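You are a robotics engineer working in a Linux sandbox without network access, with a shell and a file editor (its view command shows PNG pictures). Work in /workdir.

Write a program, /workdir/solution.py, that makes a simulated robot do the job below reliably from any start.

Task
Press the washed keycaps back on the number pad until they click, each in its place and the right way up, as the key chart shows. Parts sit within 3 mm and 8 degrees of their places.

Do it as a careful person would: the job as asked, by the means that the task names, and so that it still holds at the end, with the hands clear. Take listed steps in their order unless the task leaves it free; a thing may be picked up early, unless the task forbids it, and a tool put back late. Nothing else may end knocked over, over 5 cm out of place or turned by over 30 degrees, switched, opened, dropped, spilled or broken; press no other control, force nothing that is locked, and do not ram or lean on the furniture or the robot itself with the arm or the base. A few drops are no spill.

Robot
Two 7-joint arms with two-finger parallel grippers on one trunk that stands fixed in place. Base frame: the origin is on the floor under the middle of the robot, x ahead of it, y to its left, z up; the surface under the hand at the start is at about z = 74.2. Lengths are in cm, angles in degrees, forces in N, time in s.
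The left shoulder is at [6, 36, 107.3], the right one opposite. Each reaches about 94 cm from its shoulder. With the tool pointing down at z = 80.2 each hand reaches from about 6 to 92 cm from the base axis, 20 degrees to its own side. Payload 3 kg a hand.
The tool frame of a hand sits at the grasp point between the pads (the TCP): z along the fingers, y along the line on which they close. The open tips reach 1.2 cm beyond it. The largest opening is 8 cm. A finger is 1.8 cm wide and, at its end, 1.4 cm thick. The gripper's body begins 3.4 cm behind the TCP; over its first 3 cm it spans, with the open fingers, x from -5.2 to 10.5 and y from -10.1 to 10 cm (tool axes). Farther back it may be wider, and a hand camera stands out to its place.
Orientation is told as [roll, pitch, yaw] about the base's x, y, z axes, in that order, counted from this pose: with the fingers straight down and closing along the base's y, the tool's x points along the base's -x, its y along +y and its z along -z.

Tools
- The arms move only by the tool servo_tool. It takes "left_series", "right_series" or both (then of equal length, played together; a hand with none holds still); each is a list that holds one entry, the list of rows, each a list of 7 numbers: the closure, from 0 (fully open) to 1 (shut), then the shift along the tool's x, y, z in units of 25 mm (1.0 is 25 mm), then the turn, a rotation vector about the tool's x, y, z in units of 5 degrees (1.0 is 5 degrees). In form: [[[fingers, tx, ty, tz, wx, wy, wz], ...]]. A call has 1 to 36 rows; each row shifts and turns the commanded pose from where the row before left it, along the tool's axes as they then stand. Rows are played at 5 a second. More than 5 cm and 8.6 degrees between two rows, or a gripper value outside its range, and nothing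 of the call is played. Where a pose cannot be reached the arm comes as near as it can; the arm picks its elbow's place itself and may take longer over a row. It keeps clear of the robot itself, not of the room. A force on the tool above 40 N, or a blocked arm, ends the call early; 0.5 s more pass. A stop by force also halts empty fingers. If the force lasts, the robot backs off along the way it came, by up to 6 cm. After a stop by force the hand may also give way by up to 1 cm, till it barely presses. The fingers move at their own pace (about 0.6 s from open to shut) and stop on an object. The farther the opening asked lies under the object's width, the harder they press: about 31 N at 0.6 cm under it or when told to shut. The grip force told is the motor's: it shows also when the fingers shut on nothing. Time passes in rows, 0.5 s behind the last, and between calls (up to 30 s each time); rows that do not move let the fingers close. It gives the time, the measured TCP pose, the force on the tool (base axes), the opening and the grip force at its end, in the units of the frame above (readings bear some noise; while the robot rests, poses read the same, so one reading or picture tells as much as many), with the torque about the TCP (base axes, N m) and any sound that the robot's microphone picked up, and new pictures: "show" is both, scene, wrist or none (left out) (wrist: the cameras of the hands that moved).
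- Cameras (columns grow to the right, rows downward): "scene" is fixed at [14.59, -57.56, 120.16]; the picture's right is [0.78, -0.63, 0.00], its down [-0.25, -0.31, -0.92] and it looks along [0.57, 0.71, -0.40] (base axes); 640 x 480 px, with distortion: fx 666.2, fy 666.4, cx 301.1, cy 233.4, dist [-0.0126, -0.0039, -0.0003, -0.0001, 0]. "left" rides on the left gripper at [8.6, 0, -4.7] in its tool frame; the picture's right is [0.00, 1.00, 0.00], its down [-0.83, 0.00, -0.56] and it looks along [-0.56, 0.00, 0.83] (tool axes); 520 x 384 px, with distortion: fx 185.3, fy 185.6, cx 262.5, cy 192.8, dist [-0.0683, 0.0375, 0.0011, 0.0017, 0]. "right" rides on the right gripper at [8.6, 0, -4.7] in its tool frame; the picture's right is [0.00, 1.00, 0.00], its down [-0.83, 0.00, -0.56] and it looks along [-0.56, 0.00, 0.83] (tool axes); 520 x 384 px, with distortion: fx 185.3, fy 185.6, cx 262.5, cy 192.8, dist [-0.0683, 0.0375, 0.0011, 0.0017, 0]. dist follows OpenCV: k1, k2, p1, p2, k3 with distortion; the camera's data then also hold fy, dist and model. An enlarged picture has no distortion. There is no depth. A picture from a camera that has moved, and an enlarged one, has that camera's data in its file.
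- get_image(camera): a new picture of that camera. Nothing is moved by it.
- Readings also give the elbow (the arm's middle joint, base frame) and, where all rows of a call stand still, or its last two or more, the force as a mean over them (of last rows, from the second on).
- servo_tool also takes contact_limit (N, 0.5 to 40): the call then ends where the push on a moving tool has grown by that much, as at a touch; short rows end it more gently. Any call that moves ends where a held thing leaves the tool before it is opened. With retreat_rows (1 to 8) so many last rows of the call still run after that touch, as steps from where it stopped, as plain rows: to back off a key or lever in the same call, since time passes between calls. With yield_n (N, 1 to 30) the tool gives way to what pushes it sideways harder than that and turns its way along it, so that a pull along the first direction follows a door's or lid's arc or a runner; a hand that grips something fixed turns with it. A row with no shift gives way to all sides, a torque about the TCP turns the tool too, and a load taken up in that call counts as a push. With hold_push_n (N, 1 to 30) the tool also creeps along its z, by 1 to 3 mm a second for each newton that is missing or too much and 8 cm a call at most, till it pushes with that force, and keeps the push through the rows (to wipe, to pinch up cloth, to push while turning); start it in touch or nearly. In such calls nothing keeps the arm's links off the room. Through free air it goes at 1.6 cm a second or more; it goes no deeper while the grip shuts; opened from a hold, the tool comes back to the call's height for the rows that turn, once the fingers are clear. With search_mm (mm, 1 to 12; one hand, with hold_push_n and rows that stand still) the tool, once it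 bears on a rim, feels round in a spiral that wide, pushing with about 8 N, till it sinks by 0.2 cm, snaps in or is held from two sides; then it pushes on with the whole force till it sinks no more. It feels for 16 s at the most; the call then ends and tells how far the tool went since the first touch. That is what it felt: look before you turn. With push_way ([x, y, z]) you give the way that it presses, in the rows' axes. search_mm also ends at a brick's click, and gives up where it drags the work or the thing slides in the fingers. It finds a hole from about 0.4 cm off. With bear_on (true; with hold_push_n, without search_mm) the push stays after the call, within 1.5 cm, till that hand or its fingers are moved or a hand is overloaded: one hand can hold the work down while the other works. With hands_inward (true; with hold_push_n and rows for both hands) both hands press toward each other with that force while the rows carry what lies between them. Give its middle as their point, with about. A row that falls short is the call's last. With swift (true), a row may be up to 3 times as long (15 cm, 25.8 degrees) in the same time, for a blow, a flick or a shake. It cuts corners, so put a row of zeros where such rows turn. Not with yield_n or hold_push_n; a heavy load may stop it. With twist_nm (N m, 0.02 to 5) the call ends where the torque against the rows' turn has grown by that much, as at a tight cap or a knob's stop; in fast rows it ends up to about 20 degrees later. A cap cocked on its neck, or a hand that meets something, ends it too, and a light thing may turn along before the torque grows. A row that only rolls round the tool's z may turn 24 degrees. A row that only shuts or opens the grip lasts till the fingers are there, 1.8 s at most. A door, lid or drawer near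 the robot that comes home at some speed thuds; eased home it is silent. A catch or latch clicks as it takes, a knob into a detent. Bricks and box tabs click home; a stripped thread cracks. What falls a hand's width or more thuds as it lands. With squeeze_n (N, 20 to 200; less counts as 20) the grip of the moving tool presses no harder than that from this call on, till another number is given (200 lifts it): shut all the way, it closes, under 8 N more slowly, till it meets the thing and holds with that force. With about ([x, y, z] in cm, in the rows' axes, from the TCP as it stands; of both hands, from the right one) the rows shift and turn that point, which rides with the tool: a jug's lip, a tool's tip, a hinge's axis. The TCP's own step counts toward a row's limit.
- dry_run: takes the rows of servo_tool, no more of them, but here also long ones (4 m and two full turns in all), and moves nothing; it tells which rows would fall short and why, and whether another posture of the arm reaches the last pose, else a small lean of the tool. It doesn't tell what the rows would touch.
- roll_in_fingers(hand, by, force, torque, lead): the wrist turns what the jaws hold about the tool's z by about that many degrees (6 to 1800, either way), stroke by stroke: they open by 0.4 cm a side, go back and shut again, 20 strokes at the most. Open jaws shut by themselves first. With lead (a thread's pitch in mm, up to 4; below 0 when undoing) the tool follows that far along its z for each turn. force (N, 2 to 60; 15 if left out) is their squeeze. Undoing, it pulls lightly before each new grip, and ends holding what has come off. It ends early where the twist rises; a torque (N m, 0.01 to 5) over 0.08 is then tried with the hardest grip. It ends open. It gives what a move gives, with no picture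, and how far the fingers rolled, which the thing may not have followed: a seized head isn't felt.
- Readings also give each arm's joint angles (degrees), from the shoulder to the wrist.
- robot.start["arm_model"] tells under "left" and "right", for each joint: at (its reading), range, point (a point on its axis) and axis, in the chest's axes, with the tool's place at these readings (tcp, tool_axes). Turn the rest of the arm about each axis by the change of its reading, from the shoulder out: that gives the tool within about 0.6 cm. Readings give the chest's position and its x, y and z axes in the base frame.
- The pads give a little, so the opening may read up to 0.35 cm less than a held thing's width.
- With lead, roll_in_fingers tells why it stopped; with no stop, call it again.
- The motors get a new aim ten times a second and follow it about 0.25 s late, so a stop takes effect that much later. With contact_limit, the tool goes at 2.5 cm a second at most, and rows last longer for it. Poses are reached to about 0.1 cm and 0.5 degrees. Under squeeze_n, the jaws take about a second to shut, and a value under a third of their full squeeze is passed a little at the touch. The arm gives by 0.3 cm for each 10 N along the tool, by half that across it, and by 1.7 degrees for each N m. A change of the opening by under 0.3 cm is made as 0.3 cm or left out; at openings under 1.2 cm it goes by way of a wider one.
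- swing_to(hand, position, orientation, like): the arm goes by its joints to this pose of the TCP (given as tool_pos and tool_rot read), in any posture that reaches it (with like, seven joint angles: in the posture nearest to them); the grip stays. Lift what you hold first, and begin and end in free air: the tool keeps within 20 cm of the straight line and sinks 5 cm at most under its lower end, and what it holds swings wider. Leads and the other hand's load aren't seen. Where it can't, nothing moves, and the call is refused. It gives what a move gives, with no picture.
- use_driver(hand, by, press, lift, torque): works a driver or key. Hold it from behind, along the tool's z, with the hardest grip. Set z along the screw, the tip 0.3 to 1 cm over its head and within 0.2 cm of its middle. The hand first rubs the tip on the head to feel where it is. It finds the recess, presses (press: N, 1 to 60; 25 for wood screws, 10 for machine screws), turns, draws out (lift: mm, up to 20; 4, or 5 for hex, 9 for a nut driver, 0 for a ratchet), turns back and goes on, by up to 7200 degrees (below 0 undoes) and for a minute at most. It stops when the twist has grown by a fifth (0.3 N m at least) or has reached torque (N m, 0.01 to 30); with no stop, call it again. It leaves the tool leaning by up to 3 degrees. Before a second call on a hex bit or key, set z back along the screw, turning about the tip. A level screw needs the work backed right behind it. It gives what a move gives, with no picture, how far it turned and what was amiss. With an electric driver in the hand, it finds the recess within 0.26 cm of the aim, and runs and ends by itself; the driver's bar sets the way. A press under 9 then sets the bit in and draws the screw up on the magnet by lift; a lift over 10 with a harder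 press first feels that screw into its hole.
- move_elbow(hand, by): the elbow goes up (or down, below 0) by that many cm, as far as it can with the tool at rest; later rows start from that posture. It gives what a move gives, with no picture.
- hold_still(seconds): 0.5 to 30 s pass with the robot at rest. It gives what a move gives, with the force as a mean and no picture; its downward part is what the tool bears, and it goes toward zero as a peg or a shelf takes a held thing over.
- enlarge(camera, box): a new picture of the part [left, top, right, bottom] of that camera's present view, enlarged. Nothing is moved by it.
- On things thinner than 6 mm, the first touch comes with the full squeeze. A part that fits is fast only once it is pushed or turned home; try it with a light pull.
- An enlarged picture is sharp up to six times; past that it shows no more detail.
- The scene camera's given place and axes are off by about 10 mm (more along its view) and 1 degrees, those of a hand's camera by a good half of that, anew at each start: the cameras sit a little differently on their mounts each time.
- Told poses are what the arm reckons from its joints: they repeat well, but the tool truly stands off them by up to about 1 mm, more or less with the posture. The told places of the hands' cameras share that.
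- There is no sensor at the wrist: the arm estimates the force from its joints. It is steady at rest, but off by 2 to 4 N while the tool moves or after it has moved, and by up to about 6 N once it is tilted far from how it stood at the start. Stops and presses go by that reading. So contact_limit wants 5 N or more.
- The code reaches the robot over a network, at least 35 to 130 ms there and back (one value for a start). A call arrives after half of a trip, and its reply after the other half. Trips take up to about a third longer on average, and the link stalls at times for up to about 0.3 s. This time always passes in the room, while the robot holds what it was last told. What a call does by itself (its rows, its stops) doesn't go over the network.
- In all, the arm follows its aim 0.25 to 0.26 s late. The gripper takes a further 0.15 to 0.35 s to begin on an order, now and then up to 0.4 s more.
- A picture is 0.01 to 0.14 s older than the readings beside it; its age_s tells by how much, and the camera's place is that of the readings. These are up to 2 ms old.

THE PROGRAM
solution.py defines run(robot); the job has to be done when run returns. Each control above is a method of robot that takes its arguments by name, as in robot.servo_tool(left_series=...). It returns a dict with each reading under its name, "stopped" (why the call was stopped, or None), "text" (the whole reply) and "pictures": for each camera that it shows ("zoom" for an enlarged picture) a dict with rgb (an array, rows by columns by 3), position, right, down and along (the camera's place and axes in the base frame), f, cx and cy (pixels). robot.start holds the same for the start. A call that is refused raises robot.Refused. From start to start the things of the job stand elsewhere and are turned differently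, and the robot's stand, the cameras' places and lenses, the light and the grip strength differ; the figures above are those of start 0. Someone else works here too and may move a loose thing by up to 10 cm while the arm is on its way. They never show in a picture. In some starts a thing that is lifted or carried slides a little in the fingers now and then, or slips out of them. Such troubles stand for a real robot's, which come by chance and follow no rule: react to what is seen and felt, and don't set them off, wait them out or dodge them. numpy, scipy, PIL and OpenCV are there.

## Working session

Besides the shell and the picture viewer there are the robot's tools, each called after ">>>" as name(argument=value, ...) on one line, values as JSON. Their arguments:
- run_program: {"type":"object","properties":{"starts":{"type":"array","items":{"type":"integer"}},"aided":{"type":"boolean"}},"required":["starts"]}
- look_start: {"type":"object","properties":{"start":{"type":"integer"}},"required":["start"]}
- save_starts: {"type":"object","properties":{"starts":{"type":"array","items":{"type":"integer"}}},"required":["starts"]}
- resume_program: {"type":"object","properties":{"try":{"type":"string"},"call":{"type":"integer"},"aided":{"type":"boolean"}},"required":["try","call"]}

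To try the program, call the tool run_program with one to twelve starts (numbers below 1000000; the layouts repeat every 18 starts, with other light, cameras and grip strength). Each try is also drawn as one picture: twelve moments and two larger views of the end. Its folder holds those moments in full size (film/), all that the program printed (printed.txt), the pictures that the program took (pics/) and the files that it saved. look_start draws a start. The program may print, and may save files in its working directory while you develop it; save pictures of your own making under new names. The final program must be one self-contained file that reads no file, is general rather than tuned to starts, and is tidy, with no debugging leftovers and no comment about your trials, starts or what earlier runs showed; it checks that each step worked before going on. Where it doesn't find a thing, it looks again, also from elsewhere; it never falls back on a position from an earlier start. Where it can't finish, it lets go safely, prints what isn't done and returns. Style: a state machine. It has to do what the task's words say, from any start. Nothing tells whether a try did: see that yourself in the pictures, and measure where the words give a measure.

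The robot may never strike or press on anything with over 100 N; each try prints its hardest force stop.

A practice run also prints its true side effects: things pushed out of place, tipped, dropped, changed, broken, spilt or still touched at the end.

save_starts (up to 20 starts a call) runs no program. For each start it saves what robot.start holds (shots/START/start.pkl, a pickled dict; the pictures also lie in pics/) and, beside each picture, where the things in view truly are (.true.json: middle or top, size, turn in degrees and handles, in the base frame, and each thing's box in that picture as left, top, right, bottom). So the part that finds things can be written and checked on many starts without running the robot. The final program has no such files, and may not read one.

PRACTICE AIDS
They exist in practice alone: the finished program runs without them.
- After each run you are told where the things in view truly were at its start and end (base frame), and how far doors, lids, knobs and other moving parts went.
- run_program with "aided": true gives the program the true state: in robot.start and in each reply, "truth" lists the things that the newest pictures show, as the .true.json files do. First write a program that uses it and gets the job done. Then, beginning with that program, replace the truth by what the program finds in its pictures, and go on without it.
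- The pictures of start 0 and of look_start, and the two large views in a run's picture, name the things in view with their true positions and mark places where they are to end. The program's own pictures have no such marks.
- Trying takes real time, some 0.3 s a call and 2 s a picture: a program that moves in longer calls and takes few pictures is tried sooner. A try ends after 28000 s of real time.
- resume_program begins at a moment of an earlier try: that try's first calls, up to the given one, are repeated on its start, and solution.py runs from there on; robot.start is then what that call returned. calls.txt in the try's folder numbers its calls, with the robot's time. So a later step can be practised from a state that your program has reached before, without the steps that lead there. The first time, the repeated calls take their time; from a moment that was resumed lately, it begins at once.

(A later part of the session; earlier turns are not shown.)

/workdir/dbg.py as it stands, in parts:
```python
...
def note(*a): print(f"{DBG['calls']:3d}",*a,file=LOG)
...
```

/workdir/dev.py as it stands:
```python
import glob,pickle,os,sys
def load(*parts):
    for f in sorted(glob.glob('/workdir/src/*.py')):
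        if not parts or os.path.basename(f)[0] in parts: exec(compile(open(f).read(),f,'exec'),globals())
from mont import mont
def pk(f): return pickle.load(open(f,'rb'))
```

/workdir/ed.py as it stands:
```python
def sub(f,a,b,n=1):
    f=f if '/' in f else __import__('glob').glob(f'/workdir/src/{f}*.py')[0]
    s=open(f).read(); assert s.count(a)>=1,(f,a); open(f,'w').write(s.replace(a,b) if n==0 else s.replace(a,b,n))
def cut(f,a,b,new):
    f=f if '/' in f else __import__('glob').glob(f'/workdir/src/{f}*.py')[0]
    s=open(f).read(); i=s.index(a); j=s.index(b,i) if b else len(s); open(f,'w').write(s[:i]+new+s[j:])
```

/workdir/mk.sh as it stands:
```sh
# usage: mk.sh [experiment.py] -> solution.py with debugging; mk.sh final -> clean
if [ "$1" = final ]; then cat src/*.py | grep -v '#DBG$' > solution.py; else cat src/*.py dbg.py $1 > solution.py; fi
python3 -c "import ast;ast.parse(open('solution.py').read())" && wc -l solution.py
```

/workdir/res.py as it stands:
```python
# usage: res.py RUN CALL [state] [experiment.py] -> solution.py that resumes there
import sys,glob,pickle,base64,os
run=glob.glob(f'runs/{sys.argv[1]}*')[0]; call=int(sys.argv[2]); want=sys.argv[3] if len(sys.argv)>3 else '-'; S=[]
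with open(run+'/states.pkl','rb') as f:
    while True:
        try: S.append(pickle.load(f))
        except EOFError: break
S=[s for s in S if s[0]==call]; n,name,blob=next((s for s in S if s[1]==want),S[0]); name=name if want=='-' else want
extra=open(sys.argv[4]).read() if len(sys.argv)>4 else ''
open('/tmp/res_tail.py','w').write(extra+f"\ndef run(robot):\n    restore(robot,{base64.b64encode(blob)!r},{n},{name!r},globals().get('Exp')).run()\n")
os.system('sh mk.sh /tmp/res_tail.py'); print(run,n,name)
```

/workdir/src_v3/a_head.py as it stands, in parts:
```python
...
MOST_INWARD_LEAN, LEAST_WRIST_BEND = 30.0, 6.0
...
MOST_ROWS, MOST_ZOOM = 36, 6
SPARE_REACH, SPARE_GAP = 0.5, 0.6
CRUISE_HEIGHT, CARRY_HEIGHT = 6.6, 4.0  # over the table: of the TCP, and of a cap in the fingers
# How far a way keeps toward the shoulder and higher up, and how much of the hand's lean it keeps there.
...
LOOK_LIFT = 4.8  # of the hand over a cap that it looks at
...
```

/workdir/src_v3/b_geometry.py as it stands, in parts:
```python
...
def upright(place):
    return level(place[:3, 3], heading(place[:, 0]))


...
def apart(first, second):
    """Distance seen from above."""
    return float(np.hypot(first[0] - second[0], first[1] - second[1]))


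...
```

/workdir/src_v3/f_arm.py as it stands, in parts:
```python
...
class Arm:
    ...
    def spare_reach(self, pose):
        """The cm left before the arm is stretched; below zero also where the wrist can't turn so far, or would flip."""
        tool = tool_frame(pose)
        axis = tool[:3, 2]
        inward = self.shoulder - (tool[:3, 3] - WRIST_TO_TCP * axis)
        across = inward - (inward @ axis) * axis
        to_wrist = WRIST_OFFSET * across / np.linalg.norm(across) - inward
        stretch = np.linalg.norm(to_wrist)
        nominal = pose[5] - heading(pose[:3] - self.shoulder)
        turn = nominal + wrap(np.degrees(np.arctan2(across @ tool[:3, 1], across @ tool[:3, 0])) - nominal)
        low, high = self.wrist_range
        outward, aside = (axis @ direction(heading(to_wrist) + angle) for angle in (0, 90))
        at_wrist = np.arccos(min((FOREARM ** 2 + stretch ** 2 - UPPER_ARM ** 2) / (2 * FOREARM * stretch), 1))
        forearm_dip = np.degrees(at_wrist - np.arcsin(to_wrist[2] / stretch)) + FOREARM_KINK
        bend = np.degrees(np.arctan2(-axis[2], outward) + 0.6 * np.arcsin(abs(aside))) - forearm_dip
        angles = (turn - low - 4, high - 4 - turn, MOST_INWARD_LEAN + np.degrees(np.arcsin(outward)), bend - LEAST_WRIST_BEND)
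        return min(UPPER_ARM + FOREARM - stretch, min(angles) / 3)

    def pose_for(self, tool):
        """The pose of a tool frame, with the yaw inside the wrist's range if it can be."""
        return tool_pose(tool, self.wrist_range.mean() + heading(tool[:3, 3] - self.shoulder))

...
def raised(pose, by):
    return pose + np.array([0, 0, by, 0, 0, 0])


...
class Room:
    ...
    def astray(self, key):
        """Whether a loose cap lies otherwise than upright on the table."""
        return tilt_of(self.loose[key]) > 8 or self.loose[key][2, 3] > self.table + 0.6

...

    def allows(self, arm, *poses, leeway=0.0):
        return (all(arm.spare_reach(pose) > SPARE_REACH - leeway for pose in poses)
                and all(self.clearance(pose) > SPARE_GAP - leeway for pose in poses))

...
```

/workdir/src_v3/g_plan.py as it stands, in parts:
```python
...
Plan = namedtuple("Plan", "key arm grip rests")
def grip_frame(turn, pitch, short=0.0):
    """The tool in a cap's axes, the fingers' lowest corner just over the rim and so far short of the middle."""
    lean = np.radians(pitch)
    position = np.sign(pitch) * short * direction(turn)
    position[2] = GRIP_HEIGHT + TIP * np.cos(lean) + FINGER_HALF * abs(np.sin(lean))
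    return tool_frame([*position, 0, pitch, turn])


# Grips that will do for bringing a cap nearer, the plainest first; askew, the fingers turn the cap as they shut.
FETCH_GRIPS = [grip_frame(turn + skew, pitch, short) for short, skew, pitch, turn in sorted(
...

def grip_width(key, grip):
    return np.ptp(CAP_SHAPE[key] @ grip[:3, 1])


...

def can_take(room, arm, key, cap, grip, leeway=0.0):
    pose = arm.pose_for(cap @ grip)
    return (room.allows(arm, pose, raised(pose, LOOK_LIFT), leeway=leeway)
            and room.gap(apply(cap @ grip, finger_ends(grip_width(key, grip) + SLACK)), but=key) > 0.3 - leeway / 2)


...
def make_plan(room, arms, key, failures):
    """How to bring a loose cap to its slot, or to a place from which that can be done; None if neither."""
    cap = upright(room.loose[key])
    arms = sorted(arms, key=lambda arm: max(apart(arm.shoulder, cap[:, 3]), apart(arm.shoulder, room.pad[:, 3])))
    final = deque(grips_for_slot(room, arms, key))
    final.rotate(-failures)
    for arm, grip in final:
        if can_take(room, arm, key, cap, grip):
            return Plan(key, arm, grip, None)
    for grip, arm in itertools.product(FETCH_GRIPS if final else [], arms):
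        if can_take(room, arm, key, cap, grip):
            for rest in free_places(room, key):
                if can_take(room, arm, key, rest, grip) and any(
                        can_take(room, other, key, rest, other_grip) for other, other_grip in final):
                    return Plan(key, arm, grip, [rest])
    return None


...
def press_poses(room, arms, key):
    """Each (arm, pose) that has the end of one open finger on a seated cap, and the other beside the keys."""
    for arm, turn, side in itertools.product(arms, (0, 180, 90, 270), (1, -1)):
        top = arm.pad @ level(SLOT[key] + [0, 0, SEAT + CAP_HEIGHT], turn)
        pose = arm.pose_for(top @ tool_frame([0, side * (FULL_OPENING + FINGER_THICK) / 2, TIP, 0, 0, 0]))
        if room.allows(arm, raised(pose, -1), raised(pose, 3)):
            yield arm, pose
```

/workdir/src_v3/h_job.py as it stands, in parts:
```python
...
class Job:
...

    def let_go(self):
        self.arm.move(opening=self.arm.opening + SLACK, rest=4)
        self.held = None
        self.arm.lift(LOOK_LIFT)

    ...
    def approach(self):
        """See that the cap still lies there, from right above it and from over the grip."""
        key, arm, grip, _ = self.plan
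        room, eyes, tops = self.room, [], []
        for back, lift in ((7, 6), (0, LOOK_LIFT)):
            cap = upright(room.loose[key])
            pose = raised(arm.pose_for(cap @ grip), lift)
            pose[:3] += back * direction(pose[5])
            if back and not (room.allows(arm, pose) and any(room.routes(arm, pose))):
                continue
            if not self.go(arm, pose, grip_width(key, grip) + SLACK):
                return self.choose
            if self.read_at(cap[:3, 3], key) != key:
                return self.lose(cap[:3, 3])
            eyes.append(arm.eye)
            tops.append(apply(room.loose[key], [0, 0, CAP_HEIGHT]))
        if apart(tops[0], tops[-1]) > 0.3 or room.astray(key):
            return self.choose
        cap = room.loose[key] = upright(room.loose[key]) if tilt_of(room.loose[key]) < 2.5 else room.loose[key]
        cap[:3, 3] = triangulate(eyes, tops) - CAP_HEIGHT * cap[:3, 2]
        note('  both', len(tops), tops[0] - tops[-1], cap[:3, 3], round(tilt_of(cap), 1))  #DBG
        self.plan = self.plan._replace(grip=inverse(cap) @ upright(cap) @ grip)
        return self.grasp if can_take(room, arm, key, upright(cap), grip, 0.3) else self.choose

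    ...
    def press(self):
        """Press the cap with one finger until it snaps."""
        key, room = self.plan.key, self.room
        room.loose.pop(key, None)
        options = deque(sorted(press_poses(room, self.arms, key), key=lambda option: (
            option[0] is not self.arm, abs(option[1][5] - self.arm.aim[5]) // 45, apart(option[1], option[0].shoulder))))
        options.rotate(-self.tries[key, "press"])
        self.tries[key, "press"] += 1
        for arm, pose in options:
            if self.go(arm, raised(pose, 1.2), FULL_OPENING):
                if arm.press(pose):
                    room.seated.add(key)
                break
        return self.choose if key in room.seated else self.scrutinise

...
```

```bash
cd /workdir && PYTHONPATH=. python3 - <<'EOF'
from ed import *
cut('g_','# Grips that will do for bringing','def grip_width','''# Grips that will do for bringing a cap nearer, the plainest first. Askew, the fingers turn the cap as they shut;
# both far askew and short of its middle, they would shoot it away.
FETCH_GRIPS = [grip_frame(turn + skew, pitch, short) for short, skew, pitch, turn in sorted(
    itertools.product((0, 0.3, 0.6), range(-40, 41, 10), range(-25, 51, 5), (0, 90, 270, 180)),
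    key=lambda grip: 50 * grip[0] + 1.5 * abs(grip[1]) + abs(grip[2])) if 50 * short + abs(skew) <= 40]


''')
sub('g_','''def can_take(room, arm, key, cap, grip, leeway=0.0):
    pose = arm.pose_for(cap @ grip)
    return (room.allows(arm, pose, raised(pose, LOOK_LIFT), leeway=leeway)''','''def can_take(room, arm, key, cap, grip, leeway=0.0, reach=SPARE_REACH):
    pose = arm.pose_for(cap @ grip)
    return (room.allows(arm, pose, raised(pose, LOOK_LIFT), leeway=leeway, reach=reach)''')
sub('g_','''    for grip, arm in itertools.product(FETCH_GRIPS if final else [], arms):
        if can_take(room, arm, key, cap, grip):''','''    for reach, grip, arm in itertools.product((SPARE_REACH, LAST_REACH), FETCH_GRIPS if final else [], arms):
        if can_take(room, arm, key, cap, grip, reach=reach):''')
sub('f_','''    def allows(self, arm, *poses, leeway=0.0):
        return (all(arm.spare_reach(pose) > SPARE_REACH - leeway for pose in poses)''','''    def allows(self, arm, *poses, leeway=0.0, reach=SPARE_REACH):
        return (all(arm.spare_reach(pose) > max(reach - leeway, 0) for pose in poses)''')
sub('f_','''        angles = (turn - low - 4, high - 4 - turn, MOST_INWARD_LEAN + np.degrees(np.arcsin(outward)), bend - LEAST_WRIST_BEND)
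''','''        lean = np.degrees(np.arcsin(outward))
        angles = (turn - low - 4, high - 4 - turn, MOST_INWARD_LEAN + lean, bend - LEAST_WRIST_BEND)
''')
sub('a_head','SPARE_REACH, SPARE_GAP = 0.5, 0.6\n','SPARE_REACH, LAST_REACH = 0.5, 0.05  # kept short of the arm\'s full stretch: as a rule, and at a pinch\nSPARE_GAP = 0.6\n')
sub('h_','can_take(room, arm, key, upright(cap), grip, 0.3) else','can_take(room, arm, key, upright(cap), grip, 0.3, LAST_REACH) else')
sub('h_','''        options = deque(sorted(press_poses(room, self.arms, key), key=lambda option: (
            option[0] is not self.arm, abs(option[1][5] - self.arm.aim[5]) // 45, apart(option[1], option[0].shoulder))))
''','''        options = deque(sorted(press_poses(room, self.arms, key), key=lambda option: self.effort(*option)))
''')
sub('h_','''    def let_go(self):
''','''    def effort(self, arm, pose):
        """Ranks poses: by a change of arms, then by the hand's turn, then by the stretch."""
        return arm is not self.arm, abs(pose[5] - self.arm.aim[5]) // 45, apart(pose, arm.shoulder)

    def let_go(self):
''')
EOF
cat > x9.py <<'EOF'
COMBOS=[(s*g,sh) for s,sh in ((30,0),(40,0),(20,.3),(10,.6),(0,.6),(45,0),(30,.2),(40,.2),(20,.5),(10,.8),(30,.35),(40,.35)) for g in (1,-1)]
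class Exp(Job):
    def choose(self):
        room=self.room
        while COMBOS:
            skew,short=COMBOS.pop(0)
            for key in ['nine','five','seven','two','eight']:
                if key not in room.loose or room.astray(key): continue
                cap=upright(room.loose[key])
                for arm,turn in itertools.product(sorted(self.arms,key=lambda a:a is not self.arm),(0,90,180,270)):
                    grip=grip_frame(turn+skew,40,short)
                    if can_take(room,arm,key,cap,grip):
                        self.plan=Plan(key,arm,grip,[cap]); note('== TRY',key,arm.side,skew,short); return self.approach
            note('== none',skew,short)
        return self.finish
EOF
python3 plan1.py | tr ' ' '\n' | grep -E "/(3|4|5)[05]|s>|NO" | tr '\n' ' '; python3 res.py 040_start22 420 choose x9.py
```

```text
eig:l180/30>l0^1.11 sta:l90/5s>r0^0.80 sla:l160/40>l90^0.80 zer:l-90/30>l0^0.80 poi:r90/35>l90^0.80 one:r150/45>l0^0.80 nin:r80/35>l180^0.80 poi:NONE[ sla:l260/40>l-90^0.80 one:l-90/30>l0^0.80 2026 solution.py
runs/040_start22 420 choose
```

>>> resume_program(try="040_start22", call=420)

```text
start 22: the program ran to its end; ended at 1221 s after 447 calls; force stops 0; side effects: none; picture: runs/042_start22/film.png
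truly, at the start (base frame, cm): slash keycap middle [79.5, 25.4, 74.8], turned 26.0 degrees; star keycap middle [72.4, 23.1, 74.8], turned 106.0 degrees; minus keycap middle [69.2, 30.9, 74.8], turned -41.0 degrees; seven keycap middle [67.3, 9.4, 74.8], turned 165.0 degrees; eight keycap middle [79.6, 34.6, 74.8], turned 111.0 degrees; nine keycap middle [73.2, -15.8, 74.8], turned 18.0 degrees; plus keycap middle [53.5, 21.3, 74.6], turned 23.0 degrees; four keycap middle [83.7, 41.2, 74.8], turned -12.0 degrees; five keycap middle [74.5, 33.7, 74.8], turned -117.0 degrees; six keycap middle [82.3, -22.4, 74.8], turned 141.0 degrees; one keycap middle [88.6, -4.5, 74.8], turned 149.0 degrees; two keycap middle [73.7, 28.1, 74.8], turned -133.0 degrees; three keycap middle [67.4, -6.7, 74.8], turned 24.0 degrees; enter keycap middle [77.7, 1.5, 74.8], turned 47.0 degrees; zero keycap middle [86.0, 3.7, 74.8], turned -24.0 degrees; point keycap middle [89.8, -10.3, 74.8], turned -172.0 degrees
truly, at the end (base frame, cm): slash keycap middle [81.7, 13.9, 76.8], turned 90.0 degrees; star keycap middle [81.7, 12.0, 76.8], turned 90.0 degrees; minus keycap middle [81.7, 10.1, 76.8], turned 90.0 degrees; seven keycap middle [67.3, 9.4, 74.8], turned 165.0 degrees; eight keycap middle [79.6, 34.6, 74.8], turned 111.0 degrees; nine keycap middle [77.9, 23.1, 74.8], turned -39.0 degrees; plus keycap middle [53.5, 21.3, 74.6], turned 23.0 degrees; four keycap middle [77.9, 15.9, 76.8], turned 89.0 degrees; five keycap middle [67.9, 15.0, 74.8], turned -140.0 degrees; six keycap middle [77.9, 12.0, 76.8], turned 90.0 degrees; one keycap middle [88.6, -4.5, 74.8], turned 149.0 degrees; two keycap middle [73.7, 28.1, 74.8], turned -133.0 degrees; three keycap middle [76.0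, 12.0, 76.8], turned 90.0 degrees; enter keycap middle [75.1, 10.1, 76.8], turned 90.0 degrees; zero keycap middle [74.1, 14.9, 76.8], turned 90.0 degrees; point keycap middle [74.1, 12.0, 76.8], turned 90.0 degrees
Not pressed on: seven, eight, nine, plus, five, one, two
```

```bash
cd /workdir && grep -E "==| grip |DROP|read None" runs/042_start22/log.txt | sed 's/  */ /g' | cut -c1-70 | awk '/==/{printf "\n"} {printf "%s |", $0}'
```

```text
420 == TRY nine right 30 0 |430 grip 1.72 1.72 None |
437 == TRY nine right -30 0 |448 grip 1.72 1.72 None |
455 == TRY nine right 40 0 |467 grip 2.42 2.42 None |
474 == TRY nine right -40 0 |485 grip 2.42 2.42 None |
492 == TRY five left 20 0.3 |505 grip 1.68 1.68 None |
512 == TRY nine left -20 0.3 |523 grip 1.72 1.72 None |
530 == TRY nine left 10 0.6 |541 grip 1.72 1.72 None |
548 == TRY nine left -10 0.6 |559 grip 1.72 1.72 None |
566 == TRY nine left 0 0.6 |577 grip 1.68 1.68 None |
584 == TRY nine left 0 0.6 |595 grip 1.76 1.76 None |
602 == TRY nine right 45 0 |615 grip 2.42 2.42 None |
622 == TRY nine right -45 0 |633 grip 2.42 2.42 None |
640 == TRY five left 30 0.2 |653 grip 1.72 1.72 None |
660 == TRY nine left -30 0.2 |672 grip 2.3 2.3 None |
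679 == TRY nine left 40 0.2 |690 grip 2.42 2.42 None |
698 == TRY five left -40 0.2 |709 grip 2.42 2.42 None |
716 == TRY nine left 20 0.5 |727 grip 1.72 1.72 None |
734 == TRY nine left -20 0.5 |745 grip 1.72 1.72 None |
752 == TRY nine left 10 0.8 |763 grip 1.72 1.72 None |
770 == TRY nine left -10 0.8 |781 grip 1.72 1.72 None |
788 == TRY five right 30 0.35 |801 grip 1.72 1.72 None |
809 == TRY nine left -30 0.35 |819 grip 2.3 2.3 None |
826 == TRY nine left 40 0.35 |837 grip 2.42 2.42 None |
844 == TRY five left -40 0.35 |856 grip 2.42 2.42 None |
```

```bash
cd /workdir && PYTHONPATH=. python3 - <<'EOF'
from ed import *
cut('g_','# Grips that will do for bringing','def grip_width','''def fetch_grips():
    """(grip, spare reach) that will do for bringing a cap nearer, the plainest first.

    Askew, the fingers turn the cap as they shut; both far askew and far short of its middle, they shoot it away.
    """
    ways = itertools.product((0, 0.3, 0.5, 0.8), range(-40, 41, 10), range(-25, 51, 5), (SPARE_REACH, LAST_REACH))
    for short, skew, pitch, reach in sorted(ways, key=lambda way: np.abs(way) @ [80, 1.5, 1, -45]):
        if 60 * short + abs(skew) < 59:
            yield from ((grip_frame(turn + skew, pitch, short), reach) for turn in (0, 90, 270, 180))


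''')
sub('g_','for reach, grip, arm in itertools.product((SPARE_REACH, LAST_REACH), FETCH_GRIPS if final else [], arms):','for (grip, reach), arm in itertools.product(fetch_grips() if final else [], arms):')
EOF
python3 plan1.py | awk '{printf "%s(%ss): ", $1, $NF; for(i=2;i<NF;i++) if($i ~ /\/.*>|s>|NO/) printf "%s ", $i; print ""}'; python3 res.py 040_start22 420 choose
```

```text
0(0.8s): eig:l180/30>l0^1.11 
1(1.3s): 
2(2.0s): sta:l90/5s>r0^0.80 one:r0/15>r0^0.80 
3(2.6s): sta:l0/-10>l0^0.80 sla:l160/40>l90^0.80 
4(3.0s): zer:l-90/30>l0^0.80 poi:r90/35>l90^0.80 ent:l0/-5>l90^0.80 one:r150/45>l0^0.80 
5(1.6s): sta:l90/10>l-90^0.80 one:r180/25>l0^0.80 
6(1.6s): fou:l90/-5>l0^0.80 sla:l210/-10>l90^0.80 
7(1.6s): thr:l0/-5>l0^0.80 one:r90/-20>l0^0.80 
8(1.4s): one:l90/15>r0^0.80 nin:r180/-5>l0^0.80 eig:l80/25>l0^1.11 
9(1.0s): eig:l180/-5>r0^1.11 
10(1.3s): ent:r180/-20>r90^0.80 nin:r80/35>l180^0.80 
11(1.9s): poi:r-90/-15>r90^0.80 ent:r0/25>r90^0.80 
12(0.9s): 
13(3.0s): poi:NONE[ one:r180/15>r0^0.80 nin:r90/-5>r0^0.80 
14(2.4s): poi:r-90/-20>l-90^0.80 ent:r180/-10>r90^0.80 sla:l260/40>l-90^0.80 one:l190/25>l0^0.80 eig:l180/-20>l-90^1.11 
15(1.5s): fou:l-90/-20>l0^0.80 
16(1.6s): one:l-90/30>l0^0.80 eig:l180/-5>r0^1.11 
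17(1.1s): one:r-10/-10>r0^0.80 
2015 solution.py
runs/040_start22 420 choose
```

>>> resume_program(try="040_start22", call=420)

```text
start 22: the program ran to its end; ended at 937 s after 245 calls; force stops 0; side effects: none; picture: runs/043_start22/film.png
truly, at the start (base frame, cm): slash keycap middle [79.5, 25.4, 74.8], turned 26.0 degrees; star keycap middle [72.4, 23.1, 74.8], turned 106.0 degrees; minus keycap middle [69.2, 30.9, 74.8], turned -41.0 degrees; seven keycap middle [67.3, 9.4, 74.8], turned 165.0 degrees; eight keycap middle [79.6, 34.6, 74.8], turned 111.0 degrees; nine keycap middle [73.2, -15.8, 74.8], turned 18.0 degrees; plus keycap middle [53.5, 21.3, 74.6], turned 23.0 degrees; four keycap middle [83.7, 41.2, 74.8], turned -12.0 degrees; five keycap middle [74.5, 33.7, 74.8], turned -117.0 degrees; six keycap middle [82.3, -22.4, 74.8], turned 141.0 degrees; one keycap middle [88.6, -4.5, 74.8], turned 149.0 degrees; two keycap middle [73.7, 28.1, 74.8], turned -133.0 degrees; three keycap middle [67.4, -6.7, 74.8], turned 24.0 degrees; enter keycap middle [77.7, 1.5, 74.8], turned 47.0 degrees; zero keycap middle [86.0, 3.7, 74.8], turned -24.0 degrees; point keycap middle [89.8, -10.3, 74.8], turned -172.0 degrees
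truly, at the end (base frame, cm): slash keycap middle [81.7, 13.9, 76.8], turned 90.0 degrees; star keycap middle [81.7, 12.0, 76.8], turned 90.0 degrees; minus keycap middle [81.7, 10.1, 76.8], turned 90.0 degrees; seven keycap middle [79.8, 15.8, 76.8], turned 89.0 degrees; eight keycap middle [79.8, 13.9, 76.8], turned 90.0 degrees; nine keycap middle [79.8, 12.0, 76.8], turned 89.0 degrees; plus keycap middle [78.9, 10.1, 76.8], turned 88.0 degrees; four keycap middle [77.9, 15.8, 76.8], turned 89.0 degrees; five keycap middle [77.9, 13.9, 76.8], turned 91.0 degrees; six keycap middle [77.9, 12.0, 76.8], turned 90.0 degrees; one keycap middle [76.0, 15.9, 76.8], turned 89.0 degrees; two keycap middle [76.0, 13.9, 76.8], turned 90.0 degrees; three keycap middle [76.0, 12.0, 76.8], turned 90.0 degrees; enter keycap middle [75.1, 10.1, 76.8], turned 90.0 degrees; zero keycap middle [74.1, 14.9, 76.8], turned 90.0 degrees; point keycap middle [74.1, 12.0, 76.8], turned 90.0 degrees
All keycaps are pressed on.
```

```bash
cd /workdir && rm -rf src_v4 && cp -r src src_v4 && sh mk.sh
```

```text
2012 solution.py
```

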